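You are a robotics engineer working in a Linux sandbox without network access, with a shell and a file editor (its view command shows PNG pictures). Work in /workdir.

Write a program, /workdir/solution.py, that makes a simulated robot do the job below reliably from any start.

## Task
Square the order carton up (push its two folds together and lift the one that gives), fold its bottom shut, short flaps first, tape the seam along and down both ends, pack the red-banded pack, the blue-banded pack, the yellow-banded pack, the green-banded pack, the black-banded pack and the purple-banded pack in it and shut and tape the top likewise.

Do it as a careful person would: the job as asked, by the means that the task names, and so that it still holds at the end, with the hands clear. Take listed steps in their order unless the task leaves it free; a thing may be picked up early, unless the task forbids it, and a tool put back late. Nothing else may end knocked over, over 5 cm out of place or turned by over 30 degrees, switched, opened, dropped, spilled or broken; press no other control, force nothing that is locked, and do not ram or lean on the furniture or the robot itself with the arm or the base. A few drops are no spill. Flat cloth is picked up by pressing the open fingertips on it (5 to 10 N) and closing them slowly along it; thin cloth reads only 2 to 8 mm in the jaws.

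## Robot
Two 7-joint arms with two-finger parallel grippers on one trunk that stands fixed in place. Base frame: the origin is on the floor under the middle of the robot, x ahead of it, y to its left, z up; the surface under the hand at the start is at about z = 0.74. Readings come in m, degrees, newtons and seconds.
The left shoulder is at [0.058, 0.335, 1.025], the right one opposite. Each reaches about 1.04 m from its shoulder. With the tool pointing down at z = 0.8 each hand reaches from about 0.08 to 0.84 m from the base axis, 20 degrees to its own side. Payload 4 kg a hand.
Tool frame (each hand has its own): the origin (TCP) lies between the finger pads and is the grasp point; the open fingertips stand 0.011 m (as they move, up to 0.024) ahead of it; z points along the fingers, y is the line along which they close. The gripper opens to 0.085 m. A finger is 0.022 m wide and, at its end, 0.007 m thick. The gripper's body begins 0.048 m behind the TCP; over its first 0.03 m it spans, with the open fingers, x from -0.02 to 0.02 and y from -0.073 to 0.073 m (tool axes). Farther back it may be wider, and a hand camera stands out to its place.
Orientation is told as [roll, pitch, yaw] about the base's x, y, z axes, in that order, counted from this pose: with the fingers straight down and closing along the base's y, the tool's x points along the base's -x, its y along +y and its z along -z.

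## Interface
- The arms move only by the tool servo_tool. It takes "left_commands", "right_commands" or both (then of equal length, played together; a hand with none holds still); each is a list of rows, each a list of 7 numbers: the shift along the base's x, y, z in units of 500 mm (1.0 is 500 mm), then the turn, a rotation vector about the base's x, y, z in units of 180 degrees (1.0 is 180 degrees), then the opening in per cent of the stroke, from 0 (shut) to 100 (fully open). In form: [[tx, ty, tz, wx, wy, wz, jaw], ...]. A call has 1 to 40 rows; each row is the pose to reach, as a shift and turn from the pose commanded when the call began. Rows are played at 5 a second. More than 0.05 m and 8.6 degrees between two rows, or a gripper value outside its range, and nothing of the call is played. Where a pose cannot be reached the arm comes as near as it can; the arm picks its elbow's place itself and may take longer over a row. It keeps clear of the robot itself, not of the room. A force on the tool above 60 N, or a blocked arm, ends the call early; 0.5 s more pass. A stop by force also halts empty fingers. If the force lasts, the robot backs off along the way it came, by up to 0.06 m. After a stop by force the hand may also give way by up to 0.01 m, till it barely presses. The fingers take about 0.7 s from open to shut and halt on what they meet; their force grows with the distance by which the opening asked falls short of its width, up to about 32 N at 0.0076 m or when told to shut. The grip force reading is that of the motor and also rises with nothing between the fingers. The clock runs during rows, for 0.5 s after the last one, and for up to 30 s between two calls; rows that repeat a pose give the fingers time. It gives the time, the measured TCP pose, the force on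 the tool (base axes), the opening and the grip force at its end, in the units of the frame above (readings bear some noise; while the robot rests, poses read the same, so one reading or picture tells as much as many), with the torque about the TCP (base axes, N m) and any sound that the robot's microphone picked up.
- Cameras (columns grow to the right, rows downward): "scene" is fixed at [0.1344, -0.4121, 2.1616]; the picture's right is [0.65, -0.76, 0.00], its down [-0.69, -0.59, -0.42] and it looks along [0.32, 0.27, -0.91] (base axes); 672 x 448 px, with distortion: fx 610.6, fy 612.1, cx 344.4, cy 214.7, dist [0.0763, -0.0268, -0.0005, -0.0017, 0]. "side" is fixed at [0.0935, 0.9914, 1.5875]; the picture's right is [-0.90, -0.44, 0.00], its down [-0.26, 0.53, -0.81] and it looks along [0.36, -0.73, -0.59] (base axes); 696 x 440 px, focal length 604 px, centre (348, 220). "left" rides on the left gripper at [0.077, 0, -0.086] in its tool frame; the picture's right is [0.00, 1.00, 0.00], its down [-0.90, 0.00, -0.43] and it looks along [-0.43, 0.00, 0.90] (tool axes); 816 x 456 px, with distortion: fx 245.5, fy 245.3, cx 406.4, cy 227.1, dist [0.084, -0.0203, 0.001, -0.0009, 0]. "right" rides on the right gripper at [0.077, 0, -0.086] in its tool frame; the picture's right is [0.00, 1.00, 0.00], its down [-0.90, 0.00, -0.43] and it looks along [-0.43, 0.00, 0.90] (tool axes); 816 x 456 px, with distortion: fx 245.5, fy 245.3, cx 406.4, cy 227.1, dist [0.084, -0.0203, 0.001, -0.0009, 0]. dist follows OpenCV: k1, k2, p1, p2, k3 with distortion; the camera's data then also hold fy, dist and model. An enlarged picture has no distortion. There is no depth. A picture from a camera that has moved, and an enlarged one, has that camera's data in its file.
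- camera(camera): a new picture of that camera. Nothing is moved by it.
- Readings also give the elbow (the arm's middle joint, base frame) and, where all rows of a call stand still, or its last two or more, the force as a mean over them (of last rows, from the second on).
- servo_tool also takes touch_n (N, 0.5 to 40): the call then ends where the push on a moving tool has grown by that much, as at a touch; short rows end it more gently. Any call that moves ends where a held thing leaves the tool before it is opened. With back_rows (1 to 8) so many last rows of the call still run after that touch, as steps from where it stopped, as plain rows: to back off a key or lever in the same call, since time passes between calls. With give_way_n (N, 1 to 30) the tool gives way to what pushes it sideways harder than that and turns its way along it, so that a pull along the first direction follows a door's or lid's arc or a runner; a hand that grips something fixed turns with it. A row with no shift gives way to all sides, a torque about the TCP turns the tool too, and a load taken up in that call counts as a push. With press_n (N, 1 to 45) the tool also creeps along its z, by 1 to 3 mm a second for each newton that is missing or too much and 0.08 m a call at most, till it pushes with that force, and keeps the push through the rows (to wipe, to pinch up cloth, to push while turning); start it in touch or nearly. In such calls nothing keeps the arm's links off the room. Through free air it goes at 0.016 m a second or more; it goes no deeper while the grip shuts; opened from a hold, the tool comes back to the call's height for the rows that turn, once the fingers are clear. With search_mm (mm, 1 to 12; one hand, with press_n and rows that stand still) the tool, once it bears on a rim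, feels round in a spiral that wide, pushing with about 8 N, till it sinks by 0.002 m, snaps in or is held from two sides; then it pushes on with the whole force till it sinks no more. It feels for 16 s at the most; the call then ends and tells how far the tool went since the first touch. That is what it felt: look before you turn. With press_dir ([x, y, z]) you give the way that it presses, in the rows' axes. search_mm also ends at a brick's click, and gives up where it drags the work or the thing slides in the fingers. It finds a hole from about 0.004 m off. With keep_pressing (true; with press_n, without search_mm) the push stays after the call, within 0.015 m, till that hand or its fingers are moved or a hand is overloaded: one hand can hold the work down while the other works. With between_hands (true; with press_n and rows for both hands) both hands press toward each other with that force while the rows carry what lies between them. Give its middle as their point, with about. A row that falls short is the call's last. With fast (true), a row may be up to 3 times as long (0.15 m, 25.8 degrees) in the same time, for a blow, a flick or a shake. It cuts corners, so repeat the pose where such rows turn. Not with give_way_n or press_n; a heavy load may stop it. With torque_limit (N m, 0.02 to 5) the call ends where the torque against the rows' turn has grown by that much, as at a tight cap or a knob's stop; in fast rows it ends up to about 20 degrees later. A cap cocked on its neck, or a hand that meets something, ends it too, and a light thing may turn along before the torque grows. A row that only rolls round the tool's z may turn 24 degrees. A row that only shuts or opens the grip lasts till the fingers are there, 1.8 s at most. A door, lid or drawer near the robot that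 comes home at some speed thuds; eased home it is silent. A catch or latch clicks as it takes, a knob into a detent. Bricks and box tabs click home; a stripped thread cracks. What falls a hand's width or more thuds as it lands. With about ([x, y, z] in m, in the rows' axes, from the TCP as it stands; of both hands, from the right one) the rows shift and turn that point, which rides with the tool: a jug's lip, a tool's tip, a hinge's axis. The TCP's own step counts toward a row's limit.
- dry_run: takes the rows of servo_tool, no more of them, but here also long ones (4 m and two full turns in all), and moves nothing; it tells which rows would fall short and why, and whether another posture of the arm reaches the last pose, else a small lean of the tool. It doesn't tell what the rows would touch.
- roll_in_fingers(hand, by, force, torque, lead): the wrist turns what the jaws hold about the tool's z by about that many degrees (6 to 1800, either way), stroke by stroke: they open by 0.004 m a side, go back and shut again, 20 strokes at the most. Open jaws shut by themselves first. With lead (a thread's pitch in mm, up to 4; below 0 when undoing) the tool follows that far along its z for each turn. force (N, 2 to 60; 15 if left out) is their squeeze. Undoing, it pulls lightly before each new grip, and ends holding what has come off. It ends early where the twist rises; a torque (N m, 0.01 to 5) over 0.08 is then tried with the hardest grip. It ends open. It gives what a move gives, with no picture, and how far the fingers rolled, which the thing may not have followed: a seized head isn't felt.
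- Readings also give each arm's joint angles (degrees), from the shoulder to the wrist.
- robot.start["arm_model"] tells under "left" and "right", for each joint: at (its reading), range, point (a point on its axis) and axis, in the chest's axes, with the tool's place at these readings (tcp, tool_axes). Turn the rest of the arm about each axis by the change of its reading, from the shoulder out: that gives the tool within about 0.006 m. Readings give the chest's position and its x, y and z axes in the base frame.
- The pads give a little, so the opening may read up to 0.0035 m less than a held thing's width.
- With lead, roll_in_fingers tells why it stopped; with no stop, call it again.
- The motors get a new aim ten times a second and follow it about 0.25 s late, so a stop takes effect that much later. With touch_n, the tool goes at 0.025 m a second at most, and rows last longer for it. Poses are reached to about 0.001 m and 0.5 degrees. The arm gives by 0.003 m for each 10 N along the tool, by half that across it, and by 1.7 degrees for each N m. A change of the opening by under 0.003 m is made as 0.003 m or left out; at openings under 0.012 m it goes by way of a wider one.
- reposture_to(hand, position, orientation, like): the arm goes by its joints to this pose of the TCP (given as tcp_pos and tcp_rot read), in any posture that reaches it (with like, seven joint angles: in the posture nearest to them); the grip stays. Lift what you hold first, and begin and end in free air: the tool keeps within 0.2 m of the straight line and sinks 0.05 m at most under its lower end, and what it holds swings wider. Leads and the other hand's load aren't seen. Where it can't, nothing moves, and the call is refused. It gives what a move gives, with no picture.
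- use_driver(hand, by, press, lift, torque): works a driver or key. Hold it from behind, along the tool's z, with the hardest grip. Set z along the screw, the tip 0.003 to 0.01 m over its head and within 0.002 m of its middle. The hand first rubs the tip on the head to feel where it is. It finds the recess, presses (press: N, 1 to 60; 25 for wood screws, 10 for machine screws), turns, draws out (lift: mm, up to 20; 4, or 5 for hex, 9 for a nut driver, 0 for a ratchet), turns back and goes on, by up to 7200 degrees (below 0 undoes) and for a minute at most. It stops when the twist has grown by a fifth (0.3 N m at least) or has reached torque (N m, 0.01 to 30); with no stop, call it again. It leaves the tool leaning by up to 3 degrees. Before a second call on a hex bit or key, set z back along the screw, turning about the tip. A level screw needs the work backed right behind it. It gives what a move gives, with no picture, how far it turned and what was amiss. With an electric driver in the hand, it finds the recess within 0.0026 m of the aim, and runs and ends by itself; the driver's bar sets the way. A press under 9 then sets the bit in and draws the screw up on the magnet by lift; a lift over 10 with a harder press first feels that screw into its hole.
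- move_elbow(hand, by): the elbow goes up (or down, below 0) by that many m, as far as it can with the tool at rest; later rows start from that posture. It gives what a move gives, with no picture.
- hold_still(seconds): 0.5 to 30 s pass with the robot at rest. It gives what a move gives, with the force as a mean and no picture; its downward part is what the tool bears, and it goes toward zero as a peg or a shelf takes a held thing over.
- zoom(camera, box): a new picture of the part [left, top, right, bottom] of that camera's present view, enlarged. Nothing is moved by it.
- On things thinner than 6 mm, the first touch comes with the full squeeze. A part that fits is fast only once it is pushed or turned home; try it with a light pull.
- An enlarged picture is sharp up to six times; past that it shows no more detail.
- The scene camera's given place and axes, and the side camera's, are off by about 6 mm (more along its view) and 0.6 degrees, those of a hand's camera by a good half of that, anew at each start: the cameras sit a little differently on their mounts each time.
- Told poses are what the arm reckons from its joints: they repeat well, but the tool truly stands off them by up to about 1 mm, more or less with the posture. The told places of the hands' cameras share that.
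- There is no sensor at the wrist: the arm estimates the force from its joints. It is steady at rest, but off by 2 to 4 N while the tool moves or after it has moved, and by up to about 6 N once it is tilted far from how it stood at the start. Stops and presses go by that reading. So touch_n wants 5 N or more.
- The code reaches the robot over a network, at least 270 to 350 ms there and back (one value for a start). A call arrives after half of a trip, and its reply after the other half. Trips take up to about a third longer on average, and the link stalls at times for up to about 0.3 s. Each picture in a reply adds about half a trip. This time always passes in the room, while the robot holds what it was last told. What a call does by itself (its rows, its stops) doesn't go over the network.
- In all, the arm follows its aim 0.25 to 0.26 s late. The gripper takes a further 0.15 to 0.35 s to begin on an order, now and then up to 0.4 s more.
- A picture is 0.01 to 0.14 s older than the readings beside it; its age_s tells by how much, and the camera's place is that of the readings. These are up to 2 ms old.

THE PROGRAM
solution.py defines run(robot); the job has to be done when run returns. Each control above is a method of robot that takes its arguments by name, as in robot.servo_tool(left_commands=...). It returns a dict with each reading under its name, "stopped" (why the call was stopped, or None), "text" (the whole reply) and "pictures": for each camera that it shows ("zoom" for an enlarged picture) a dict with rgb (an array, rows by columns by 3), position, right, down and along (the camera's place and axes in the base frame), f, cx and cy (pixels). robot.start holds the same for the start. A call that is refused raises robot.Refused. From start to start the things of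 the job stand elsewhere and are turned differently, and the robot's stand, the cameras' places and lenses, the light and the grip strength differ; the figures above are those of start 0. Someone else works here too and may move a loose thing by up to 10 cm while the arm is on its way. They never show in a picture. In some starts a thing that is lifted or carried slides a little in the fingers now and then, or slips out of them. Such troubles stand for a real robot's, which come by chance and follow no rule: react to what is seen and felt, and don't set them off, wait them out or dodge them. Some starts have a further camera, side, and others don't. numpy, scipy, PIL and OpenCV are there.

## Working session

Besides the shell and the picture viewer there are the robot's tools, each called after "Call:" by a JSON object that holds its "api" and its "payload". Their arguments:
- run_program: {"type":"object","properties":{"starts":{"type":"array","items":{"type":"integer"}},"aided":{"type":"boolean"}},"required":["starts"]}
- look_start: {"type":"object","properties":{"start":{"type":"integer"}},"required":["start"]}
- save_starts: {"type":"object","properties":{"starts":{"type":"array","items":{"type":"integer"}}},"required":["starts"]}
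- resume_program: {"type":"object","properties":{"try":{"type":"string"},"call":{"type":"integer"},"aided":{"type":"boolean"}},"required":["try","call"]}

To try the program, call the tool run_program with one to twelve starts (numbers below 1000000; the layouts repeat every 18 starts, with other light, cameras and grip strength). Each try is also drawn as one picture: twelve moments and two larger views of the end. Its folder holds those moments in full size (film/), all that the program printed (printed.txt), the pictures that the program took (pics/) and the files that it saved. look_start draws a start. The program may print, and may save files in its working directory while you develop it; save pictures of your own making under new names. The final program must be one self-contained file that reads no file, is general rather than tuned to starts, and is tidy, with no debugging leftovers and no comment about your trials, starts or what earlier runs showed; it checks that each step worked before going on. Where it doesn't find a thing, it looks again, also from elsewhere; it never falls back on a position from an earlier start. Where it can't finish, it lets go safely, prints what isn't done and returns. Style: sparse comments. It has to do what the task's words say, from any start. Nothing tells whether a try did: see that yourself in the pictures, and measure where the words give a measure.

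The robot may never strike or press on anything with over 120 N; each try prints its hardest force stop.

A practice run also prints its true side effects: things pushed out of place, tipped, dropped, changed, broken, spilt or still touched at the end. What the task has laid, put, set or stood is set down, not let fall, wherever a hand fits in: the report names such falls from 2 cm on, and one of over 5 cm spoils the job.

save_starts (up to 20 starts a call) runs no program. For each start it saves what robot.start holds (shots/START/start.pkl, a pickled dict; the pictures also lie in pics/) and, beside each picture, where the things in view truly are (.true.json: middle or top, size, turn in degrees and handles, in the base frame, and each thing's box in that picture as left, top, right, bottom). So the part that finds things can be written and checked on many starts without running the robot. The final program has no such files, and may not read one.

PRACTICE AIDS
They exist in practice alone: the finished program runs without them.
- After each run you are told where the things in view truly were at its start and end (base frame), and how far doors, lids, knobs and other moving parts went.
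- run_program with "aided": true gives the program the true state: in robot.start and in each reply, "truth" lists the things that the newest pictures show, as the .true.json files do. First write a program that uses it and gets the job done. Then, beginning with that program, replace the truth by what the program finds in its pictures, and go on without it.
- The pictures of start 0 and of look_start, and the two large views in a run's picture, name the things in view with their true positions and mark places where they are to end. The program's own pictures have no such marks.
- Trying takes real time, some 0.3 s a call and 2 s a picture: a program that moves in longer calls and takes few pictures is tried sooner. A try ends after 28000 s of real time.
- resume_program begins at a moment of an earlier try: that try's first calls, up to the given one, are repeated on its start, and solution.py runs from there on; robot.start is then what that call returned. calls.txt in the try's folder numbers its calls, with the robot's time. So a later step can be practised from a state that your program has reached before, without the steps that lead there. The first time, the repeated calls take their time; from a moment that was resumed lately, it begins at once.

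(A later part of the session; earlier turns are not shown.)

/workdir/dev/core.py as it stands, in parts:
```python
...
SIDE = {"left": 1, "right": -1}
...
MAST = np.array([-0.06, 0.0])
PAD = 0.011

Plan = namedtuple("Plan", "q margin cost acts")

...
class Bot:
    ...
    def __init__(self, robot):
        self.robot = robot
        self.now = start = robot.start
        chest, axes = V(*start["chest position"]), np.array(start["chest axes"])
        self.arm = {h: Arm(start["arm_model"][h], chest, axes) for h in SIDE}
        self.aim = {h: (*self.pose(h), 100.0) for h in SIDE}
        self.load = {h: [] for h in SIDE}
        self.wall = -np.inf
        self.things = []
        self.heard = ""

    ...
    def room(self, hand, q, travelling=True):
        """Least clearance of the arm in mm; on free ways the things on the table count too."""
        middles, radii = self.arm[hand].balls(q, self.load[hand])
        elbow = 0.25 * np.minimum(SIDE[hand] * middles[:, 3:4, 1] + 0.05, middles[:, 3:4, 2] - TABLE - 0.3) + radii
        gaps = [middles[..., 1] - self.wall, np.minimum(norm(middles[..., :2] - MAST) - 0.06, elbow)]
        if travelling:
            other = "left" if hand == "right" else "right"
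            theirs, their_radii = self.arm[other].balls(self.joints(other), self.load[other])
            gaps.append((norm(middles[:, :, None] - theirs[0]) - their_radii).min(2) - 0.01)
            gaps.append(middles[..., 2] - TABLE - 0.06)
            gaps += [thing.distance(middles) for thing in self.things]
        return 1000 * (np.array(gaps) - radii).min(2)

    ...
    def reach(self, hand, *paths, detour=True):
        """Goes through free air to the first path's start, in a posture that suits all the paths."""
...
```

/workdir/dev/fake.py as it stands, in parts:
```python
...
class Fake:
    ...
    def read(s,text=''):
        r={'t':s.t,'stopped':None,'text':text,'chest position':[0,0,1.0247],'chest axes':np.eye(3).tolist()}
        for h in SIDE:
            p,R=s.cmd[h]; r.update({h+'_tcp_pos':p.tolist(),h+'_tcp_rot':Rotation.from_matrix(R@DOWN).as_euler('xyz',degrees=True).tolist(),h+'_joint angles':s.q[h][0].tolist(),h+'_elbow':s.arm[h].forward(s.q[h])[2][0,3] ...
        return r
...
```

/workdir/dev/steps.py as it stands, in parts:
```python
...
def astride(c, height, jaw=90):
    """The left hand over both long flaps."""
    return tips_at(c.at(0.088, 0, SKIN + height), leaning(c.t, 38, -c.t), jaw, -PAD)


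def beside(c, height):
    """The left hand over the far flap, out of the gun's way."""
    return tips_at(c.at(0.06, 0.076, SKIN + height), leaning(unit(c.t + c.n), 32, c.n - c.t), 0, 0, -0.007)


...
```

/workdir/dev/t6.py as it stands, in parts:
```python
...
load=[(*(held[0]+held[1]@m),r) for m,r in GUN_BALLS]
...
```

```bash
cd /workdir && cat dev/job.py
```

```text
def viewpoint(eye, target, camera):
    """Waypoint from which the camera has the target in the part of its picture that the fingers leave free."""
    R = pointing(target - eye, camera) @ rot(Y, 10)
    return eye - R @ EYE, R, 100


class Job:
    def __init__(self, robot):
        self.bot = Bot(robot)
        self.gain = {h: white_gain(robot.start["pictures"][h]) for h in SIDE}
        self.fix = {h: np.zeros(6) for h in SIDE}
        self.flat = self.carton = self.leaflet = self.gun = self.gun_home = self.spot = None
        self.packs = {}

    def view(self, hand):
        picture = self.bot.robot.camera(camera=hand)["pictures"][hand]
        return View(picture, self.fix[hand], self.gain[hand]).without_fingers(self.bot.width(hand) / 0.00085)

    def look(self, hand, target, distance=0.26, cameras=(X,)):
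        back = unit((self.bot.arm[hand].points[1] - target) * V(1, 1, 0))
        options = [[viewpoint(target + distance * unit(Z + slope * back), target, camera)]
                   for slope in (0, 0.25, 0.5, 0.9) for camera in cameras]
        self.bot.reach(hand, self.bot.easiest(hand, options))
        return self.view(hand)

    def expect(self, carton):
        self.carton, self.bot.things = carton, [self.leaflet, carton]
        return carton

    def survey(self):
        views = [(h, self.view(h)) for h in SIDE]
        front, right = table_edges([v for _, v in views])
        self.bot.wall = right + 0.02
        for h, side in SIDE.items():
            for eye, target, camera in ((V(0.52, 0.38, 1.14), V(0.6, 0.2, TABLE), Y), (V(0.62, 0.28, 1.18), V(0.7, 0.3, TABLE), X),
                                        (V(0.52, 0.14, 1.1), V(0.56, 0.18, TABLE), X - 0.5 * Y)):
                self.bot.reach(h, viewpoint(*(V(1, side, 1) * v for v in (eye, target, camera))))
                views.append((h, self.view(h)))
            self.bot.park(h)
        self.fix = mount_errors(views)

        def best(find):
            return max((find(v) for _, v in views), key=lambda fit: fit.score)

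        middle = V(front + 0.22, right + 0.62, TABLE)
        self.leaflet = Leaflet(*best(lambda v: locate(v, leaflet_outline, middle + 0.22 * X, (0.1, 0.2), range(-24, 25, 4))))
        self.bot.things = [self.leaflet]
        self.flat = best(lambda v: locate_flat(v, middle, 0.16))
        self.gun = self.gun_home = best(lambda v: locate_gun(v, middle, (0.35, 0.65)))
        self.packs = {k: best(lambda v: locate_pack(v, k, middle, (0.3, 0.62))) for k in PACKS}
        x = np.clip(0.585, front + 0.12, self.leaflet.place[0] - 0.19)
        self.spot = V(x, np.interp(x, (0.54, 0.585), (0.08, 0.03)), TABLE)

    def find_carton(self, hand="right"):
        c = self.carton
        fit = c.locate(self.look(hand, c.at(h=c.reach)))
        if fit.score < 0.3:
            raise Trouble("the carton is not in sight")
        return self.expect(c.moved(fit.place, fit.yaw))

    def square(self):
        bot = self.bot
        tube = Carton(self.spot - 0.02 * Y, 0, TABLE + 2 * HALF_WIDE + SKIN, 0, HALF_TUBE - SKIN)
        for _ in range(4):
            ways = squaring(self.flat, tube)
            for h in SIDE:
                bot.reach(h, sum(ways[h], []))
            fits = [locate_flat(self.view(h), self.flat.place, 0.12) for h in SIDE]
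            before, self.flat = self.flat, max(fits, key=lambda fit: fit.score)
            if norm(before.place - self.flat.place) < 0.01:
                break
        ways = squaring(self.flat, tube)
        for stage, speed in zip(zip(*ways.values()), (0.1, 0.1, 0.04, 0.025, 0.06)):
            bot.move(speed, hold=2, **dict(zip(ways, stage)))
            show(bot, 'sq')
        bot.move(0.06, right=ways["right"][-1])
        self.expect(tube)
        self.find_carton()

    def stand_up(self):
        c, goal = self.carton, Carton(self.spot, 10, BOTTOM_UP)
        quarter_turn(self.bot, c.moved(c.at(0.005), c.yaw), goal, -c.n, (HALF_TUBE, HALF_LONG + SKIN, HALF_WIDE + SKIN),
                     (0.03, 0.03), Z, dict.fromkeys(SIDE, (38, -30)))
        self.expect(goal)
        self.settle(48)

    def settle(self, yaw):
        """Brings the open carton to the work spot."""
        self.bot.park("right")
        for _ in range(3):
            c = self.find_carton("left")
            if norm((c.top - self.spot)[:2]) < 0.02 and abs(c.yaw - yaw) < 6:
                return c
            slide_by_flap(self.bot, c, c.moved(self.spot, yaw))
            self.expect(c.moved(self.spot, yaw))
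        raise Trouble("the carton does not stay in place")

    def fold(self):
        c = self.carton
        fold_flaps(self.bot, c)
        self.expect(Carton(c.top, c.yaw, c.top[2], 0.07))

    def find_gun(self):
        self.gun = locate_gun(self.look("right", self.gun.place + 0.07 * rot(Z, self.gun.yaw) @ X), self.gun.place, 0.3)
        if self.gun.score < 0.5:
            raise Trouble("the tape gun is not in sight")
        return self.gun.place, rot(Z, self.gun.yaw)

    def drag_gun(self, goal):
        bot, gun = self.bot, self.find_gun()
        there = goal.place, rot(Z, goal.yaw)
        path = [gun_grasp(*at, slant=10) for at in ((gun, 60, 0.12), (gun, 60), (there, 0, 0.002), (there, 60, 0.12))]
        bot.reach("right", path)
        bot.move(0.1, right=path[1])
        bot.grip("right", 0)
        bot.move(0.06, 20, right=path[2])
        bot.grip("right", 60)
        bot.move(right=path[3])
        self.gun = goal

    def tape(self):
        bot, c = self.bot, self.carton
        if self.gun.place[0] < 0.495:
            self.drag_gun(self.gun._replace(place=V(0.505, *self.gun.place[1:])))
        bot.reach("left", [astride(c, 0.1), astride(c, -0.012), astride(c, 0.03), beside(c, 0.03), beside(c, -0.012)])
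        bot.move(0.08, hold=2, left=astride(c, -0.012))
        show(bot, 'astride')
        c = Carton(c.top, c.yaw, c.top[2], 0)
        pressed, fit = c, c.locate(self.view("left"), 0.03)
        c = self.expect(c.moved(fit.place, fit.yaw))
        gun = self.find_gun()
        p, R, _ = gun_grasp(gun, 0)
        held = R.T @ (gun[0] - p), R.T @ gun[1]
        lift = [gun_grasp(gun, 0, 0.1), shifted(gun_grasp(gun, 0, 0.22), V(0.04, 0.03, 0))]
        bot.reach("right", [gun_grasp(gun, 60, 0.12), gun_grasp(gun, 60)] + lift)
        bot.move(0.1, right=gun_grasp(gun, 60))
        bot.grip("right", 0)
        bot.load["right"] = [(*(held[0] + held[1] @ middle), radius) for middle, radius in GUN_BALLS]
        self.view("right")
        bot.move(0.12, right=lift)
        onto, first, second, cut, away = tape_strokes(c, held, 0.013)
        bot.reach("right", onto + first, first[-1:] + second + cut + away)
        self.view("right")
        bot.move(0.1, right=onto[:2])
        bot.move(0.02, hold=2, right=onto[2])
        show(bot, 'stick')
        bot.move(0.05, 25, right=first)
        show(bot, 'mid')
        bot.ease("right", second + cut + away)
        self.view("left")
        bot.move(0.12, left=[astride(pressed, -0.004, 100), astride(pressed, 0.03, 100), beside(c, 0.03)])
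        bot.move(0.05, left=beside(c, -0.012))
        bot.move(0.045, 25, right=second)
        show(bot, 'far')
        bot.move(0.04, 15, hold=2, right=cut)
        show(bot, 'cut')
        bot.move(0.08, right=away)
        bot.shift(0.1, left=0.08 * Z)
        bot.reach("right", lift[::-1] + [gun_grasp(gun, 0)])
        bot.move(0.1, right=[lift[0], gun_grasp(gun, 0, 0.02)])
        bot.move(0.03, right=gun_grasp(gun, 0))
        bot.load["right"] = []
        bot.grip("right", 60)
        bot.move(right=gun_grasp(gun, 60, 0.12))
        for h, side in SIDE.items():
            edge = c.at(side * HALF_LONG)
            options = [[viewpoint(edge + 0.2 * unit(side * c.t + up * Z - aside * c.n), edge, camera)]
                       for aside in (0.3, 1) for up in (1.2, 2) for camera in (-side * c.t, side * c.t, c.n)]
            bot.reach(h, bot.easiest(h, options))
            self.view(h)

    def turn_over(self):
        bot, c = self.bot, self.carton
        long, wide, tall = HALF_LONG + SKIN, HALF_WIDE + SKIN, (BOTTOM_UP + SKIN - TABLE) / 2
        lying = Carton(self.spot, 85, TABLE + 2 * long, 0)
        quarter_turn(bot, c, lying, c.t, (long, wide, tall), (0.04, 0.06), -c.t, {"left": (-38, -38), "right": (35, -35)})
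        self.expect(lying)
        quarter_turn(bot, lying, lying, lying.t, (tall, wide, long), (-0.005, 0.055), -lying.t,
                     {"left": (-35, -38), "right": (-15, -38)})
        self.expect(Carton(self.spot, 85, UPRIGHT))
        self.settle(np.interp(self.spot[0], (0.54, 0.585), (64, 57)))

    def find_pack(self, hand, colour):
        fit = self.packs[colour]
        fit = locate_pack(self.look(hand, fit.place, 0.24, [rot(Z, fit.yaw) @ X, X]), colour, fit.place, 0.15)
        if fit.score < 0.5:
            raise Trouble("the %s pack is not in sight" % colour)
        self.packs[colour] = fit
        return fit.place, rot(Z, fit.yaw) @ X

    def fetch(self, hand, colour):
        """Draws a far pack nearer."""
        bot, fit = self.bot, self.packs[colour]
        goal = V(min(fit.place[0] - 0.05, 0.69), *fit.place[1:])
        options = []
        for lean in (10, 20, 30, 38):
            R = leaning(-X, lean, rot(Z, fit.yaw) @ X)
            short = (0.004 + 0.022 * abs(R[2, 1])) * R[:, 2]
            options.append([(fit.place - 0.08 * R[:, 2], R, 82), (fit.place - short, R, 82),
                            (goal - short + 0.002 * Z, R, 0), (goal - 0.08 * R[:, 2], R, 82)])
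        path = bot.easiest(hand, options)
        bot.reach(hand, path)
        bot.move(0.08, **{hand: path[1]})
        bot.grip(hand, 0)
        bot.move(0.1, **{hand: path[2]})
        bot.grip(hand, 82)
        bot.move(**{hand: path[3]})
        self.packs[colour] = fit._replace(place=goal)

    def pack(self, colour):
        bot, c = self.bot, self.carton
        hand = "left" if self.packs[colour].place[1] > c.top[1] else "right"
        bot.park("right" if hand == "left" else "left")
        for _ in range(3):
            middle, axis = self.find_pack(hand, colour)
            grasp = [pack_grasp(middle, axis, jaw, up=up) for jaw, up in ((82, 0.08), (82, 0), (0, 0.07), (0, 0.27))]
            grasp[-1] = bot.arm[hand].drawn_in(grasp[-1])
            if bot.comfort(hand, grasp) > 10:
                break
            self.fetch(hand, colour)
        lower, leave, out = max((stowing(c, PACKS.index(colour), sign) for sign in (1, -1)),
                                key=lambda s: bot.comfort(hand, grasp, s[0] + s[1]))
        bot.reach(hand, grasp, lower + leave)
        bot.move(0.1, **{hand: grasp[1]})
        bot.grip(hand, 0)
        bot.load[hand] = [(x + PACK_IN_HAND[0], 0, PACK_IN_HAND[2], 0.03) for x in (-0.06, 0, 0.06)]
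        bot.move(0.15, **{hand: grasp[2:]})
        self.view(hand)
        bot.reach(hand, lower + leave)
        self.view(hand)
        bot.move(0.08, **{hand: lower[:-1]})
        bot.move(0.04, **{hand: lower[-1]})
        bot.load[hand] = []
        bot.grip(hand, leave[0][2])
        bot.move(0.06, **{hand: leave[:3]})
        if leave[3:]:
            bot.move(0.04, **{hand: leave[3:5]})
        bot.move(0.12, **{hand: leave[5:] + [out]})
        self.find_carton(hand)

    def return_gun(self):
        if norm(self.gun.place - self.gun_home.place) > 0.02:
            self.drag_gun(self.gun_home)
        for h in SIDE:
            self.bot.park(h)

    def steps(self):
        return ([("look round", self.survey), ("square the carton", self.square), ("stand it bottom up", self.stand_up),
                 ("fold the bottom", self.fold), ("tape the bottom", self.tape), ("turn it upright", self.turn_over)]
                + [("pack the %s-banded pack" % k, lambda k=k: self.pack(k)) for k in PACKS]
                + [("fold the top", self.fold), ("tape the top", self.tape), ("put the tape gun back", self.return_gun)])
```

```bash
cd /workdir && cat dev/dbg.py; cat mk2; cat off; cat dev/fake.py; cat dev/offall.py; cat pr; cat dev/sh.py; cat mont.py
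```

```text
# ---- dev only
import json, sys
from PIL import Image
np.set_printoptions(precision=4, suppress=True, linewidth=200)
AM={'left': {'at': [-17.77, 29.33, -52.24, 82.73, 23.1, 79.15, 144.84], 'range': [[-175.0, 175.0], [-126.0, 126.0], [-175.0, 175.0], [2.0, 145.0], [-175.0, 175.0], [-117.0, 117.0], [-175.0, 175.0]], 'point': [[0.06, 0.33, -0.1284], [0.0584, 0.3351, 0.0], [0.1545, 0.3726, 0.1834], [0.2497, 0.399, 0.3693], [0.414, 0.276, 0.3327], [0.4989, 0.2158, 0.3129], [0.4988, 0.2153, 0.1454]], 'axis': [[0.0, 0.0, -1.0], [-0.3052, 0.9523, 0.0], [0.4664, 0.1495, 0.8718], [0.4694, 0.7935, -0.3872], [0.8027, -0.5662, -0.1873], [0.5761, 0.8174, -0.002], [-0.0003, -0.0022, -1.0]], 'slides': [False, False, False, False, False, False, False], 'tcp': [0.4987, 0.215, 0.0034], 'tool_axes': [[-1.0, 0.0004, 0.0003], [0.0004, 1.0, -0.0022], [-0.0003, -0.0022, -1.0]]}, 'right': {'at': [-28.53, 33.15, -68.18, 84.94, 30.73, 82.55, 139.75], 'range': [[-175.0, 175.0], [-126.0, 126.0], [-175.0, 175.0], [2.0, 145.0], [-175.0, 175.0], [-117.0, 117.0], [-175.0, 175.0]], 'point': [[0.06, -0.33, -0.1284], [0.0574, -0.3347, 0.0], [0.1555, -0.3953, 0.1761], [0.2533, -0.4458, 0.3555], [0.4078, -0.3077, 0.3319], [0.4878, -0.2396, 0.3183], [0.4877, -0.2392, 0.1508]], 'axis': [[0.0, 0.0, 1.0], [0.4777, 0.8785, 0.0], [-0.4805, 0.2612, -0.8372], [-0.5053, 0.6978, 0.5077], [-0.7564, -0.6413, 0.1286], [-0.6466, 0.7628, 0.0012], [-0.0001, -0.0017, 1.0]], 'slides': [False, False, False, False, False, False, False], 'tcp': [0.4877, -0.239, 0.0088], 'tool_axes': [[-1.0, -0.0007, -0.0001], [-0.0007, 1.0, 0.0017], [0.0001, 0.0017, -1.0]]}}
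class Wrap:
    def __init__(s, robot):
        s.r=robot; s.truth={}; s.Refused=robot.Refused; s.n=0; s.log=[]; s.qq=None
        st=dict(robot.start); s.take(st)
        if 'left_tcp_pos' not in st: st.update(s.hold_still(seconds=0.5))
        s.resumed=st['t']>0.1
        if 'arm_model' not in st or s.resumed: st['arm_model']=AM
        s.start=st
    def take(s,r):
        for t in r.get('truth',[]) or []: s.truth[t['name']]=t
        for p in (r.get('pictures') or {}).values(): s.pic=p
        return r
    def __getattr__(s,k):
        def f(**a):
            try: r=s.take(getattr(s.r,k)(**a)); s.n+=1
            except s.Refused as e: log('  refused',k,str(e)[:150]); raise
            if 'left_tcp_pos' in r:
                ex=[l[:130] for l in r['text'].split('\n') if not l.startswith(('t:','left_','right_','chest','truth','stops so','hardest','heard: rip')) and 'joints allow' not in l and l.strip()]
                if ex and k!='hold_still': log('  #%d %s'%(s.n,k[:5]),ex)
                if k=='move_elbow': log('  elbow',a['hand'],round(a['by'],3),np.round(r[a['hand']+'_joint angles']).astype(int))
                if k=='reposture_to': log('  swing',a['hand'],np.round(r[a['hand']+'_joint angles']).astype(int),'off',int(abs(V(*a['like'])-r[a['hand']+'_joint angles']).max()))
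                s.qq={h:r[h+'_joint angles'] for h in SIDE}
            s.log.append(s.qq); json.dump(s.log,open('joints.json','w'))
            return r
        return f
    def where(s):
        import traceback; f=traceback.extract_stack()[-3]; return '%s:%d'%(f.name,f.lineno)
def setup(robot):
    w=Wrap(robot)
    if 'left' not in w.start.get('pictures',{}) or 'right' not in w.start['pictures']: w.start['pictures']={h:{'rgb':np.full((2,2,3),200)} for h in SIDE}
    j=Job(w); b=j.bot
    if w.resumed:
        b.aim={h:(*b.pose(h),min(100,b.width(h)/0.00085) if b.now[h+'_gripper_force']<8 else 0) for h in SIDE}
    return j
LOG=[]
def log(*a):
    LOG.append(' '.join(map(str,a))); open('log.txt','a').write(LOG[-1]+'\n')
def show(b,tag,hands=SIDE):
    log(tag,'#%d'%b.robot.n,b.heard.replace('heard: ',''),*[f"| {h[0]} {np.round(b.pose(h)[0]*1000).astype(int)} F{b.force(h)} w{b.width(h)*1000:.0f}" for h in hands])
def savepic(p,name):
    Image.fromarray(p['rgb']).save(name+'.png')
    json.dump({a:(b.tolist() if hasattr(b,'tolist') else b) for a,b in p.items() if a!='rgb'},open(name+'.json','w'))
def pic(b,cam,name): savepic(b.robot.camera(camera=cam)['pictures'][cam],name)
def zoom_at(b,cam,P,half,name):
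    c=b.robot.camera(camera=cam)['pictures'][cam]; d=P-c['position']; z=d@c['along']; u=V(c['cx']+c['f']*(d@c['right'])/z,c['cy']+c['f']*(d@c['down'])/z); r=c['f']*half/z
    H,W=c['rgb'].shape[:2]
    savepic(b.robot.zoom(camera=cam,box=[int(v) for v in (max(0,u[0]-r*1.5),max(0,u[1]-r),min(W,u[0]+r*1.5),min(H,u[1]+r))])['pictures']['zoom'],name)
def state(b,tag='',new=True):
    if new: return
    T=b.robot.truth; c=T.get('order carton',{})
    log('  C',tag,'#%d'%b.robot.n,T.get('order carton inside',{}).get('top'),c.get('yaw'),c.get('tilt'),' '.join(''.join(w[0] for w in k.split()[2:])+'=%.0f'%v['now'] for k,v in sorted(T.items()) if 'now' in v and 'carton' in k and abs(v['now'])>0.6 and not k.endswith(('back wall','right wall'))))
def why(b,hand,path):
    A=b.arm[hand]; q=A.postures(path[0]); out=[]
    ms=[b.foresee(hand,q,path[:k])[0].max() for k in range(1,len(path)+1)]; bad=[k for k,m in enumerate(ms) if m<3]; out.append('bad %d/%d'%(bad[0],len(ms)) if bad else 'path %d'%ms[-1])
    if bad: return out[0]
    for way in free_ways(b.aim[hand],path[0],SIDE[hand])[:2]:
        q=b.joints(hand); w={}
        for i,pose in enumerate(filled([b.aim[hand]]+way)):
            q2,miss=A.solve(q,pose)
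            for k,v in zip(['slack','jump','miss','wall','mast','other','table']+list('ABCDEFGHIJK'),[A.slack(q2)[0],40-abs(q2-q).max(),50-2e4*miss[0],*b.room(hand,q2)[:,0]]):
                if v<w.get(k,(10,))[0]: w[k]=(int(v),i)+((q2[0].round().astype(int).tolist(),) if k=='slack' else ())
            q=q2
        out.append('| %s of %d then %d'%(w,i,b.foresee(hand,q,path)[0][0]))
    return ' '.join(out)
_reach=Bot.reach
def reach(b,hand,path,*a,**k):
    try: return _reach(b,hand,path,*a,**k)
    except Trouble as e:
        if str(e).endswith('no clear way'): raise Trouble('%s at %s: %s'%(e,b.robot.where(),why(b,hand,path if isinstance(path,list) else [path]))) from None
        raise
Bot.reach=reach
import pickle,base64
_view=Job.view
def view(j,hand):
    v=_view(j,hand); w=j.bot.robot; b=j.bot
    Image.fromarray(w.pic['rgb']).save('v%03d.png'%w.n)
    pickle.dump(dict(pic={k:x for k,x in w.pic.items() if k!='rgb'},hand=hand,fix=j.fix[hand],gain=j.gain[hand],jaw=b.width(hand)/0.00085,truth=w.truth,pose=b.pose(hand),carton=j.carton and vars(j.carton),by=sys._getframe(1).f_code.co_name+' '+sys._getframe(2).f_code.co_name),open('v%03d.pkl'%w.n,'wb'))
    if b.load[hand]:
        p,R=b.pose(hand)
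        for k,t in w.truth.items():
            if 'pack' in k and norm(V(*t['centre'])-p)<0.06: log('   held #%d'%w.n,k[:5],(1000*R.T@(V(*t['centre'])-p)).round(),t['tilt'])
    return v
_locate=locate
def locate(view,outline,near,spread,*a,**k):
    f=_locate(view,outline,near,spread,*a,**k); T=W.truth if W else {}; fr=sys._getframe(1); who=fr.f_code.co_name; t=None
    try:
        if who=='locate_gun': g=T['red tape gun']; t=V(*g['handles'][0]),g['yaw'],360
        if who=='locate_pack': who=fr.f_locals['colour']; g=T[who+'-banded pack']; t=V(*g['centre']),g['yaw']-90,360
        if who=='locate_flat': g=T['order carton']; t=V(*g['centre'])+rot(Z,g['yaw'])@X*0.09,g['yaw']+90,180
        if who=='locate': g=T['order carton']; t=(V(*g['centre'])+T['order carton back wall']['centre'])/2,g['yaw']+90,180
    except KeyError: pass
    if not any(x.name=='survey' for x in __import__('traceback').extract_stack()):
        log('   see #%d'%W.n,who.replace('locate_',''),f.place[:2].round(3),'%.0f/%.1f (%d)'%(f.yaw,f.skew,100*f.score),*(('err',(1000*(f.place-t[0])[:2]).round(1),'%.1f'%wrap(f.yaw-t[1],t[2])) if t else ()))
        if who=='locate' and T: state(W.bot,new=False)
    return f
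W=None; STATE=None; STOP=99
def dump(j,i):
    d={k:(vars(v) if isinstance(v,Carton) else tuple(v) if isinstance(v,Fit) else {a:tuple(x) if isinstance(x,Fit) else x for a,x in v.items()} if isinstance(v,dict) else v) for k,v in vars(j).items() if k!='bot'}
    open('state%d.txt'%i,'w').write(base64.b64encode(pickle.dumps((i,j.bot.robot.n,j.bot.wall,j.bot.robot.start['arm_model'],d),2)).decode())
def restore(j):
    i,j.bot.robot.n,j.bot.wall,am,d=pickle.loads(base64.b64decode(STATE))
    st=j.bot.now; j.bot.arm={h:Arm(am[h],V(*st['chest position']),np.array(st['chest axes'])) for h in SIDE}
    for k,v in d.items():
        if k=='carton' and v: c=Carton((0,0),0,0); vars(c).update(v); v=c
        elif k=='leaflet': v=Leaflet(*v)
        elif k=='packs': v={a:Fit(*x) for a,x in v.items()}
        elif isinstance(v,tuple) and len(v)==4: v=Fit(*v)
        setattr(j,k,v)
    j.bot.things=[t for t in (j.leaflet,j.carton) if t]
    return i
def exp(j,first):
    marks=[]
    try:
        for i,(name,step) in list(enumerate(j.steps()))[first:STOP]:
            if i: dump(j,i)
            marks.append('%d@%d'%(i,j.bot.robot.n)); log('== %d %s #%d t%.0f'%(i,name,j.bot.robot.n,j.bot.now['t'])); step()
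            if i==0: log('   fix',*[(1000*v).round(1) for v in j.fix.values()],'wall',j.bot.wall,'spot',j.spot,'scores',[int(100*f.score) for f in (j.leaflet,j.flat,j.gun,*j.packs.values())])
        dump(j,i+1)
    finally: print(*marks)
def run(robot):
    global W
    Job.view=view; j=setup(robot); W=j.bot.robot; W.bot=j.bot
    try: exp(j,restore(j) if STATE else 0)
    except Trouble as e:
        import traceback; log('TROUBLE',e,[(f.name,f.lineno) for f in traceback.extract_tb(e.__traceback__)][2:5]); print(LOG[-1])
#!/bin/bash
# mk2 [RUN STEP [STOP]] ; extra code from dev/x.py
cd /workdir; cat dev/core.py dev/see.py dev/steps.py dev/job.py dev/dbg.py dev/x.py > solution.py
if [ -n "$1" ] && [ "$1" != - ]; then echo "STATE='$(cat runs/$1*/state$2.txt)'" >> solution.py; grep -h "^== $2 " runs/$1*/log.txt; fi
if [ -n "$3" ]; then echo "STOP=$3" >> solution.py; fi
python3 -m py_compile solution.py
#!/bin/bash
cd /workdir; export OMP_NUM_THREADS=1 OPENBLAS_NUM_THREADS=1; printf '%s\n' "$@" | xargs -P2 -n1 python3 dev/offall.py
# offline kinematic robot
for f in ('core','see','steps','job','dbg'): exec(compile(open(f'/workdir/dev/{f}.py').read(),f'/workdir/dev/{f}.py','exec'))
def show(*a,**k): pass
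state=pic=zoom_at=show
import traceback
class Fake:
    class Refused(Exception): pass
    def __init__(s,q=None,verbose=False):
        s.arm={h:Arm(AM[h],V(0,0,1.0247),np.eye(3)) for h in SIDE}; s.q={h:np.array([(q or {}).get(h,AM[h]['at'])],float) for h in SIDE}
        s.cmd={h:tuple(x[0] for x in s.arm[h].forward(s.q[h])[:2]) for h in SIDE}; s.jaw={h:100 for h in SIDE}; s.t=0; s.swings=[]; s.verbose=verbose
        s.worst={}; s.start=s.read(); s.start['arm_model']=AM; s.bot=None; s.n=0; s.start['right_elbow']=[0.25,-0.446,1.38]
    def read(s,text=''):
        r={'t':s.t,'stopped':None,'text':text,'chest position':[0,0,1.0247],'chest axes':np.eye(3).tolist()}
        for h in SIDE:
            p,R=s.cmd[h]; r.update({h+'_tcp_pos':p.tolist(),h+'_tcp_rot':Rotation.from_matrix(R@DOWN).as_euler('xyz',degrees=True).tolist(),h+'_joint angles':s.q[h][0].tolist(),h+'_elbow':s.arm[h].forward(s.q[h])[2][0,3].tolist(),h+'_ft_force':[0,0,0],h+'_torque':[0,0,0],h+'_gripper_width':max(0.022,s.jaw[h]*0.00085),h+'_gripper_force':20})
        return r
    def where(s):
        f=[x for x in traceback.extract_stack() if 'steps.py' in x.filename or 'job.py' in x.filename and x.name not in ('look',) or x.name=='exp']; return '%s:%d'%(f[-1].name,f[-1].lineno) if f else '?'
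    def note(s,k,v,x=''):
        if v<s.worst.get(k,(1e9,))[0]: s.worst[k]=(round(float(v)),s.where()+x)
    def check(s):
        B={h:s.arm[h].balls(s.q[h],s.bot.load[h] if s.bot else []) for h in SIDE}
        D=norm(B['left'][0][0][:,None]-B['right'][0][0])-B['left'][1][:,None]-B['right'][1]
        s.note('hands',1000*D.min(),' %d-%d'%np.unravel_index(D.argmin(),D.shape)); s.note('y',1000*(B['right'][0][0][:,1]-B['right'][1]).min())
        for h in SIDE:
            s.note('lim',s.arm[h].slack(s.q[h])[0]); s.note('mast',1000*(norm(B[h][0][0][:,:2]-MAST)-0.04-B[h][1]).min())
    def servo_tool(s,**a):
        s.n+=1; c0=dict(s.cmd); H=[h for h in SIDE if h+'_commands' in a]
        for i in range(len(a[H[0]+'_commands'])):
            for h in H:
                r=V(*a[h+'_commands'][i]); pose=(c0[h][0]+0.5*r[:3],Rotation.from_rotvec(np.pi*r[3:6]).as_matrix()@c0[h][1])
                assert norm(pose[0]-s.cmd[h][0])<0.0501 and np.degrees(norm(rotvec(pose[1]@s.cmd[h][1].T)))<8.6
                s.q[h],e=s.arm[h].solve(s.q[h],pose,rounds=4); s.cmd[h]=pose; s.jaw[h]=r[6]
                if e[0]>0.003 or s.arm[h].slack(s.q[h])[0]<0: raise Trouble('FAKE %s limit at %s q=%s miss %.3f p=%s'%(h,s.where(),s.q[h][0].round(),e[0],pose[0]))
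            s.t+=0.2; s.check()
        s.t+=0.9
        return s.read()
    def reposture_to(s,hand,position,orientation,like):
        s.n+=1; q0=s.q[hand]; s.cmd[hand]=(V(*position),Rotation.from_euler('xyz',orientation,degrees=True).as_matrix()@DOWN)
        for f in np.linspace(0,1,10): s.q[hand]=q0+f*(np.array([like])-q0); s.check()
        s.swings.append(hand[0]+':'+s.where()); s.t+=7
        return s.read()
    def move_elbow(s,hand,by):
        s.n+=1; A=s.arm[hand]; z0=A.forward(s.q[hand])[2][0,3,2]; s.swings.append(hand[0]+'e:'+s.where()); s.t+=3
        for _ in range(200):
            S,E,W=A.forward(s.q[hand])[2][0,1::2]; c=[S+rot(W-S,a)@(E-S) for a in (1,-1)]; e=max(c,key=lambda e:e[2]*by)
            if abs(E[2]-z0)>=abs(by) or (e[2]-E[2])*by<=0: break
            s.q[hand]=A.solve(s.q[hand],s.cmd[hand],e)[0]
        s.check(); return s.read()
    def hold_still(s,seconds): return s.read()
def fake(q=None):
    f=Fake(q); f.bot=Bot(f); f.bot.wall=-0.55; return f.bot

def resumed(run,call):
    import glob
    L=json.load(open(glob.glob(f'/workdir/runs/{run}*')[0]+'/joints.json')); N=len(open(glob.glob(f'/workdir/runs/{run}*')[0]+'/calls.txt').read().strip().split('\n'))
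    return fake(L[call-N-1])
def begun(s):
    import pickle
    d=pickle.load(open(f'/workdir/shots/{s}/start.pkl','rb')); return fake({h:d[h+'_joint angles'] for h in SIDE})
def swing_of(A,q):
    S,E,W=A.forward(np.atleast_2d(q))[2][:,1::2].transpose(1,0,2); u=unit(W-S); up=unit(Z-u*u[:,2:]); e=E-S
    return np.degrees(np.arctan2((e*np.cross(up,u)).sum(1),(e*up).sum(1))),E
_r2=Bot.reach
def _reach2(b,hand,*paths,**kw):
    path=paths[0] if isinstance(paths[0],list) else [paths[0]]
    import os
    b.robot.verbose=bool(os.environ.get('V')) and any(x.name in os.environ['V'].split() for x in traceback.extract_stack()); n0=len(b.robot.swings)
    if b.robot.verbose:
        A=b.arm[hand]; q=A.postures(path[0]); q=q[q[:,1]>0]; m,e=b.foresee(hand,q,path); s=swing_of(A,q)[0]
        _pp(hand[0],b.robot.where(),*['%s '%k+' '.join('%d:%d'%(s[i].round(),m[i]) for i in np.argsort(s) if m[i]>5 and round(s[i]/10)%2==0 and q[i,5]*g>0) for k,g in (('+',1),('-',-1))])
    _r2(b,hand,*paths,**kw)
    if b.robot.verbose: _pp('     ->',[x.split(':')[0] for x in b.robot.swings[n0:]],b.joints(hand)[0].round().astype(int),b.foresee(hand,b.joints(hand),path)[1][0].round().astype(int))
_pp=print
Bot.reach=_reach2

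import pickle
def layout(s):
    """offline job with truth-free fake perception"""
    d=pickle.load(open('/workdir/dev/layouts.pkl','rb'))[s]; b=begun(s); b.robot.start['pictures']={h:{'rgb':np.full((2,2,3),200)} for h in SIDE}
    j=Job(b.robot); b.robot.bot=j.bot; G=globals(); Job.view=lambda j,h:None
    G['table_edges']=lambda v:d['edges']; G['mount_errors']=lambda v:j.fix
    G['locate']=lambda v,o,near,sp,yaws,**k: Fit(*d['leaflet']) if o is leaflet_outline else Fit(near,np.mean(yaws),0,1)
    G['locate_flat']=lambda *a:Fit(*d['flat']); G['locate_gun']=lambda *a:j.gun or Fit(*d['gun']); G['locate_pack']=lambda v,k,*a:j.packs.get(k) or Fit(*d[k])
    return j
exec(open('/workdir/dev/fake.py').read())
import os,time
skip=[int(x) for x in os.environ.get('SKIP','').split()]
for s in map(int,sys.argv[1:]):
    j=layout(s); j.bot.robot.verbose=bool(os.environ.get('V')); t0=time.time()
    try:
        for i,(name,step) in enumerate(j.steps()):
            if i not in skip: step()
    except Trouble as e: print(s,'TROUBLE',name,str(e).replace('arm finds no clear way','')[:170],end=' ')
    r=j.bot.robot; print(s,{k:v for k,v in r.worst.items() if v[0]<{'arms':15,'hands':-16,'lim':8,'mast':20,'y':-999}[k]},'swings',len(r.swings),'t',round(r.t),'cpu %.0f'%(time.time()-t0),flush=True)
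#!/bin/bash
cat $(ls -d /workdir/runs/${1}* | tail -1)/printed.txt
for f in ('core','see','steps'): exec(compile(open(f'/workdir/dev/{f}.py').read(),f'/workdir/dev/{f}.py','exec'))
import pickle,sys,json,glob
sys.path.insert(0,'/workdir')
from tr import things
from PIL import Image
np.set_printoptions(precision=3,suppress=True,linewidth=200)
def shot(s): return pickle.load(open(f'/workdir/shots/{s}/start.pkl','rb'))
def tile(ims,cols,name='m'):
    ims=[np.nan_to_num(i).clip(0,255).astype(np.uint8) for i in ims]; ims=[np.dstack([i]*3) if i.ndim==2 else i for i in ims]
    h=max(i.shape[0] for i in ims); w=max(i.shape[1] for i in ims); W=np.zeros((h*-(-len(ims)//cols),w*cols,3),np.uint8)
    for k,i in enumerate(ims): W[k//cols*h:k//cols*h+i.shape[0],k%cols*w:k%cols*w+i.shape[1]]=i
    Image.fromarray(W).save(f'/workdir/pics/{name}.png')
def loadpic(f):
    d=json.load(open(f[:-4]+'.json')); d['rgb']=np.array(Image.open(f).convert('RGB')); return d
import sys,glob
from PIL import Image,ImageDraw
# mont.py run cols width names...
run=sys.argv[1]
run=sorted(glob.glob('/workdir/runs/*'))[-1] if run=='-' else glob.glob(f'/workdir/runs/{run}*')[0]
cols=int(sys.argv[2]); w=int(sys.argv[3])
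fs=[f for n in sys.argv[4:] for f in sorted(glob.glob(f'{run}/{n}.png'))]
ims=[Image.open(f).convert('RGB') for f in fs]
h=max(int(w*i.size[1]/i.size[0]) for i in ims)
W=Image.new('RGB',(w*cols,h*((len(ims)+cols-1)//cols)))
for k,(f,i) in enumerate(zip(fs,ims)):
    i=i.resize((w,int(w*i.size[1]/i.size[0])),Image.LANCZOS); ImageDraw.Draw(i).text((3,3),f.split('/')[-1][:-4],fill=(255,255,0))
    W.paste(i,((k%cols)*w,(k//cols)*h))
W.save('/workdir/pics/m.png'); print(run,W.size)
```

View /workdir/start0/pics/000_scene.png

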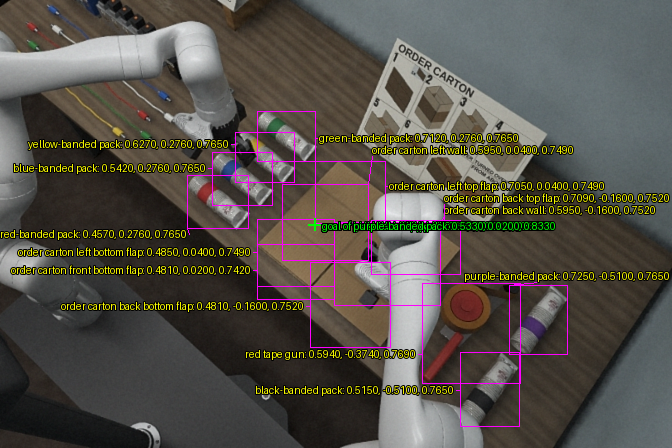

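```bash
cd /workdir && cat dev/t6.py; cat dev/t5.py; cat tr.py; ls runs | tail -5; cat shots/0/pics/*scene.true.json | python3 -c "
import json,sys
d=json.load(sys.stdin)
for t in (d if isinstance(d,list) else d.get('things',d)): print(t)
" | cut -c1-330
```

```text
exec(open('/workdir/dev/fake.py').read())
b=fake(); b.wall=-0.51
gun=(V(0.5,-0.392,0.769),np.eye(3)); p,R,_=gun_grasp(gun,0); held=(R.T@(gun[0]-p),R.T@gun[1])
load=[(*(held[0]+held[1]@m),r) for m,r in GUN_BALLS]
for c in (Carton((0.585,0.03),48,BOTTOM_UP),Carton((0.585,0.03),57,UPRIGHT),Carton((0.54,0.08),48,BOTTOM_UP),Carton((0.54,0.08),64,UPRIGHT)):
    onto,first,second,cut,away=tape_strokes(c,held,0.013); B=first[-1:]+second+cut+away
    A=b.arm['right']; q=A.postures(B[0]); q=q[(q[:,1]>0)&(q[:,5]>0)]; m,_=b.foresee('right',q,B); sr=swing_of(A,q)[0]; q,sr,m=q[m>8][::2],sr[m>8][::2],m[m>8][::2]
    sweep=[]
    for pose in filled(B): q=A.solve(q,pose)[0]; sweep.append(A.balls(q,load)[0]); rr=A.balls(q,load)[1]
    sweep=np.stack(sweep,1)
    L=b.arm['left']; P=[astride(c,0.1),astride(c,-0.012),astride(c,0.03),beside(c,0.03),beside(c,-0.012)]
    q=L.postures(P[0]); q=q[(q[:,1]>0)&(q[:,5]>0)][::2]; ml,e=b.foresee('left',q,P); sl=swing_of(L,q)[0]; bl,rl=L.balls(e,[])
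    print(c.top,c.yaw,'right',sr.round(),m.round())
    for i in range(len(q)):
        if ml[i]>5:
            D=norm(sweep[:,:,:,None]-bl[i])-rr[:,None]-rl
            print('   left',round(sl[i]),int(ml[i]),'elbow',bl[i,3].round(2),'links',(1000*D[...,:8].min((1,2,3))).round(),'hand',round(1000*D[...,8:].min()))
exec(open('/workdir/dev/fake.py').read())
b=fake(); b.wall=-0.52
gun=(V(0.5,-0.392,0.769),np.eye(3)); p,R,_=gun_grasp(gun,0); held=(R.T@(gun[0]-p),R.T@gun[1])
def strokes(c,near):
    end, top, tab = HALF_LONG + SKIN + ROLLER_RADIUS, SKIN + ROLLER_RADIUS, 0.064
    first = [(-end - 0.025, 0.03, near), (-end - 0.02, -tab, near), (-end + 0.012, -tab, near), (-end + 0.012, -0.002, near),
             (-end + 0.011, top - 0.007, near+6), (-end + 0.022, top - 0.005, near+15), (0, top - 0.005, 15)]
    second = [first[-1],(0.05, top - 0.006, 35), (end - 0.022, top - 0.007, 50), (end - 0.010, top - 0.008, 55),
              (end - 0.014, -0.002, 57), (end - 0.014, -tab, 57),(end - 0.01, -tab, 34)]
    return [[roller_at(c, held, *w) for w in s] for s in (first, second)]
def score(c,near):
    A,B=strokes(c,near); h='right'
    plans=[Plan(q,99,0,[]) for q in b.arm[h].postures(A[0])]
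    plans=b.followed(h,b.elbowed(h,b.followed(h,plans,A),A[-1],None),B)
    return int(max([p.margin for p in plans],default=0))
for top in (BOTTOM_UP,UPRIGHT):
  for y in (-0.03,0.03,0.09,0.15):
    print(top,y,' | '.join('x%.2f '%x+' '.join('%d/%d'%(score(Carton((x,y),yaw,top),-3),score(Carton((x,y),yaw,top),-20)) for yaw in (20,35,50,65)) for x in (0.50,0.54,0.58,0.62)),flush=True)
import json,glob
def things(s):
    d={}
    for f in glob.glob(f'/workdir/shots/{s}/pics/*.true.json'):
        for t in json.load(open(f))['things']:
            t.pop('box',None); d[t['name']]=t
    return d
042_start0
043_start0
044_start0
045_start0
046_start0
{'name': 'order carton', 'centre': [0.595, 0.02, 0.742], 'size': [0.22, 0.136, 0.004], 'yaw': -90.0, 'tilt': 0, 'foot_top_z': [0.74, 0.743]}
{'name': 'red-banded pack', 'centre': [0.457, 0.276, 0.765], 'size': [0.051, 0.051, 0.169], 'yaw': 0.0, 'tilt': 90, 'foot_top_z': [0.733, 0.796], 'box': [187, 175, 248, 228]}
{'name': 'order carton inside', 'top': [0.533, 0.02, 0.833], 'size': [0.208, 0.168], 'yaw': -90.0}
{'name': 'blue-banded pack', 'centre': [0.542, 0.276, 0.765], 'size': [0.051, 0.051, 0.169], 'yaw': 0.0, 'tilt': 90, 'foot_top_z': [0.733, 0.796], 'box': [212, 152, 272, 205]}
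{'name': 'yellow-banded pack', 'centre': [0.627, 0.276, 0.765], 'size': [0.051, 0.051, 0.169], 'yaw': 0.0, 'tilt': 90, 'foot_top_z': [0.733, 0.796], 'box': [235, 132, 294, 182]}
{'name': 'green-banded pack', 'centre': [0.712, 0.276, 0.765], 'size': [0.051, 0.051, 0.169], 'yaw': 0.0, 'tilt': 90, 'foot_top_z': [0.733, 0.796], 'box': [257, 111, 315, 161]}
{'name': 'black-banded pack', 'centre': [0.515, -0.51, 0.765], 'size': [0.051, 0.051, 0.169], 'yaw': 90.0, 'tilt': 90, 'foot_top_z': [0.733, 0.796], 'box': [460, 352, 519, 426]}
{'name': 'purple-banded pack', 'centre': [0.725, -0.51, 0.765], 'size': [0.051, 0.051, 0.169], 'yaw': 90.0, 'tilt': 90, 'foot_top_z': [0.733, 0.796], 'box': [509, 285, 567, 354]}
{'name': 'order carton back bottom flap', 'centre': [0.481, -0.16, 0.752], 'handles': [[0.444, -0.195, 0.752]], 'moves': 'turns', 'axis': [0.0, -1.0, 0.0], 'pivot': [0.527, -0.16, 0.752], 'now': 0.0, 'shut_open': [90.0, 0.0], 'box': [310, 262, 390, 347]}
{'name': 'order carton back wall', 'centre': [0.595, -0.16, 0.752], 'moves': 'turns', 'axis': [-1.0, 0.0, 0.0], 'pivot': [0.595, -0.27, 0.75], 'now': 178.0, 'shut_open': [90.0, 0.0], 'box': [334, 222, 440, 305]}
{'name': 'red tape gun', 'centre': [0.594, -0.374, 0.769], 'size': [0.307, 0.125, 0.058], 'yaw': 0.0, 'tilt': 0, 'foot_top_z': [0.74, 0.798], 'handles': [[0.5, -0.392, 0.769]], 'box': [422, 283, 520, 383]}
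{'name': 'order carton left bottom flap', 'centre': [0.485, 0.04, 0.749], 'handles': [[0.448, 0.011, 0.75]], 'moves': 'turns', 'axis': [0.0, -1.0, 0.03], 'pivot': [0.531, 0.04, 0.749], 'now': 0.0, 'shut_open': [90.0, 0.0], 'box': [257, 219, 334, 286]}
{'name': 'order carton left wall', 'centre': [0.595, 0.04, 0.749], 'moves': 'turns', 'axis': [-1.0, 0.0, 0.0], 'pivot': [0.595, -0.05, 0.75], 'now': 2.0, 'shut_open': [90.0, 0.0], 'box': [282, 184, 368, 260]}
{'name': 'order carton front bottom flap', 'centre': [0.481, 0.02, 0.742], 'handles': [[0.444, 0.056, 0.742]], 'moves': 'turns', 'axis': [0.0, 1.0, 0.0], 'pivot': [0.527, 0.02, 0.742], 'now': 0.0, 'shut_open': [90.0, 0.0], 'box': [257, 244, 334, 299]}
{'name': 'order carton back top flap', 'centre': [0.709, -0.16, 0.752], 'handles': [[0.746, -0.16, 0.752]], 'moves': 'turns', 'axis': [0.0, 1.0, 0.0], 'pivot': [0.663, -0.16, 0.752], 'now': 0.0, 'shut_open': [90.0, 0.0], 'box': [371, 220, 460, 274]}
{'name': 'order carton left top flap', 'centre': [0.705, 0.04, 0.749], 'handles': [[0.742, 0.04, 0.749]], 'moves': 'turns', 'axis': [0.0, 1.0, -0.03], 'pivot': [0.659, 0.04, 0.749], 'now': 0.0, 'shut_open': [90.0, 0.0], 'box': [315, 161, 385, 223]}
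```

```bash
cd /workdir && python3 - <<'E'
import re
p='dev/core.py'; s=open(p).read()
s=s.replace("""        self.wall = -np.inf
""","""        self.wall = -np.inf
        self.elbow_out = dict.fromkeys(SIDE, ELBOW_IN)
""")
s=s.replace("SIDE[hand] * middles[:, 3:4, 1] + 0.05,","SIDE[hand] * middles[:, 3:4, 1] - self.elbow_out[hand],")
s=s.replace("""PAD = 0.011
""","""PAD = 0.011
ELBOW_IN, ELBOW_OUT = -0.05, 0.42
""")
open(p,'w').write(s)
p='dev/job.py'; s=open(p).read()
s=s.replace("""        bot.reach("left", [astride(c, 0.1), astride(c, -0.012), astride(c, 0.03), beside(c, 0.03), beside(c, -0.012)])
""","""        bot.elbow_out["left"] = ELBOW_OUT
        bot.reach("left", [astride(c, 0.1), astride(c, -0.012), astride(c, 0.03), beside(c, 0.03), beside(c, -0.012)])
        bot.elbow_out["left"] = ELBOW_IN
""")
open(p,'w').write(s)
E
./off 0 3; ./mk2
```

```text
3 {} swings 27 t 851 cpu 73
0 {} swings 31 t 857 cpu 83
```

Call:
{"api": "run_program", "payload": {"starts": [0], "aided": true}}

```text
start 0: the program ran to its end; ended at 221 s after 73 calls; force stops 0; side effects: none; picture: runs/047_start0/film.png
truly, at the start (base frame, m): order carton middle [0.595, 0.02, 0.742], turned -90.0 degrees; red-banded pack middle [0.457, 0.276, 0.765], turned 0.0 degrees; order carton inside top [0.533, 0.02, 0.833], turned -90.0 degrees; blue-banded pack middle [0.542, 0.276, 0.765], turned 0.0 degrees; yellow-banded pack middle [0.627, 0.276, 0.765], turned 0.0 degrees; green-banded pack middle [0.712, 0.276, 0.765], turned 0.0 degrees; black-banded pack middle [0.515, -0.51, 0.765], turned 90.0 degrees; purple-banded pack middle [0.725, -0.51, 0.765], turned 90.0 degrees; order carton back bottom flap middle [0.481, -0.16, 0.752], turned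 to 0.0 degrees (shut 90.0, open 0.0); order carton back wall middle [0.595, -0.16, 0.752], turned to 178.0 degrees (shut 90.0, open 0.0); red tape gun middle [0.594, -0.374, 0.769], turned 0.0 degrees; order carton left bottom flap middle [0.485, 0.04, 0.749], turned to 0.0 degrees (shut 90.0, open 0.0); order carton left wall middle [0.595, 0.04, 0.749], turned to 2.0 degrees (shut 90.0, open 0.0); order carton front bottom flap middle [0.481, 0.02, 0.742], turned to 0.0 degrees (shut 90.0, open 0.0); order carton back top flap middle [0.709, -0.16, 0.752], turned to 0.0 degrees (shut 90.0, open 0.0); order carton left top flap middle [0.705, 0.04, 0.749], turned to 0.0 degrees (shut 90.0, open 0.0)
truly, at the end (base frame, m): order carton middle [0.592, 0.117, 0.742], turned -84.0 degrees; red-banded pack middle [0.433, 0.284, 0.766], turned -6.0 degrees; order carton inside top [0.53, 0.111, 0.833], turned -84.0 degrees; blue-banded pack middle [0.541, 0.292, 0.765], turned -4.0 degrees; yellow-banded pack middle [0.624, 0.299, 0.765], turned -8.0 degrees; green-banded pack middle [0.717, 0.311, 0.765], turned -2.0 degrees; black-banded pack middle [0.515, -0.51, 0.765], turned 90.0 degrees; purple-banded pack middle [0.725, -0.51, 0.765], turned 90.0 degrees; order carton back bottom flap middle [0.491, -0.024, 0.869], turned to 0.1 degrees (shut 90.0, open 0.0); order carton back wall middle [0.605, -0.013, 0.87], turned to 136.5 degrees (shut 90.0, open 0.0); order carton left bottom flap middle [0.478, 0.152, 0.807], turned to 0.0 degrees (shut 90.0, open 0.0); order carton left wall middle [0.587, 0.163, 0.807], turned to 43.5 degrees (shut 90.0, open 0.0); order carton back top flap middle [0.718, -0.002, 0.869], turned to 0.2 degrees (shut 90.0, open 0.0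); order carton right bottom flap middle [0.5, -0.069, 0.804], turned to -0.0 degrees (shut 90.0, open 0.0); red tape gun middle [0.594, -0.375, 0.769], turned 0.0 degrees; order carton right wall middle [0.609, -0.059, 0.804], turned to 43.5 degrees (shut 90.0, open 0.0)
truly, parts that move: order carton back bottom flap turns from 90 (shut) to 0 (open) degrees: 0 at the start, 0 to 0.1 on the way, 0.1 at the end; order carton back wall turns from 90 (shut) to 0 (open) degrees: 178 at the start, 86.7 to 178 on the way, 136.5 at the end; order carton left bottom flap turns from 90 (shut) to 0 (open) degrees: 0 at the start, 0 to 0 on the way, 0 at the end; order carton left wall turns from 90 (shut) to 0 (open) degrees: 2 at the start, 2 to 93.3 on the way, 43.5 at the end; order carton front bottom flap turns from 90 (shut) to 0 (open) degrees: 0 at the start, 0 to 1 on the way, 1 at the end; order carton back top flap turns from 90 (shut) to 0 (open) degrees: 0 at the start, 0 to 0.2 on the way, 0.2 at the end; order carton left top flap turns from 90 (shut) to 0 (open) degrees: 0 at the start, 0 to 0 on the way, 0 at the end; order carton right bottom flap turns from 90 (shut) to 0 (open) degrees: -0 at the start, -0 to -0 on the way, -0 at the end
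0@0 1@18 2@35
TROUBLE the carton does not stay in place [('stand_up', 1039), ('settle', 1050)]
```

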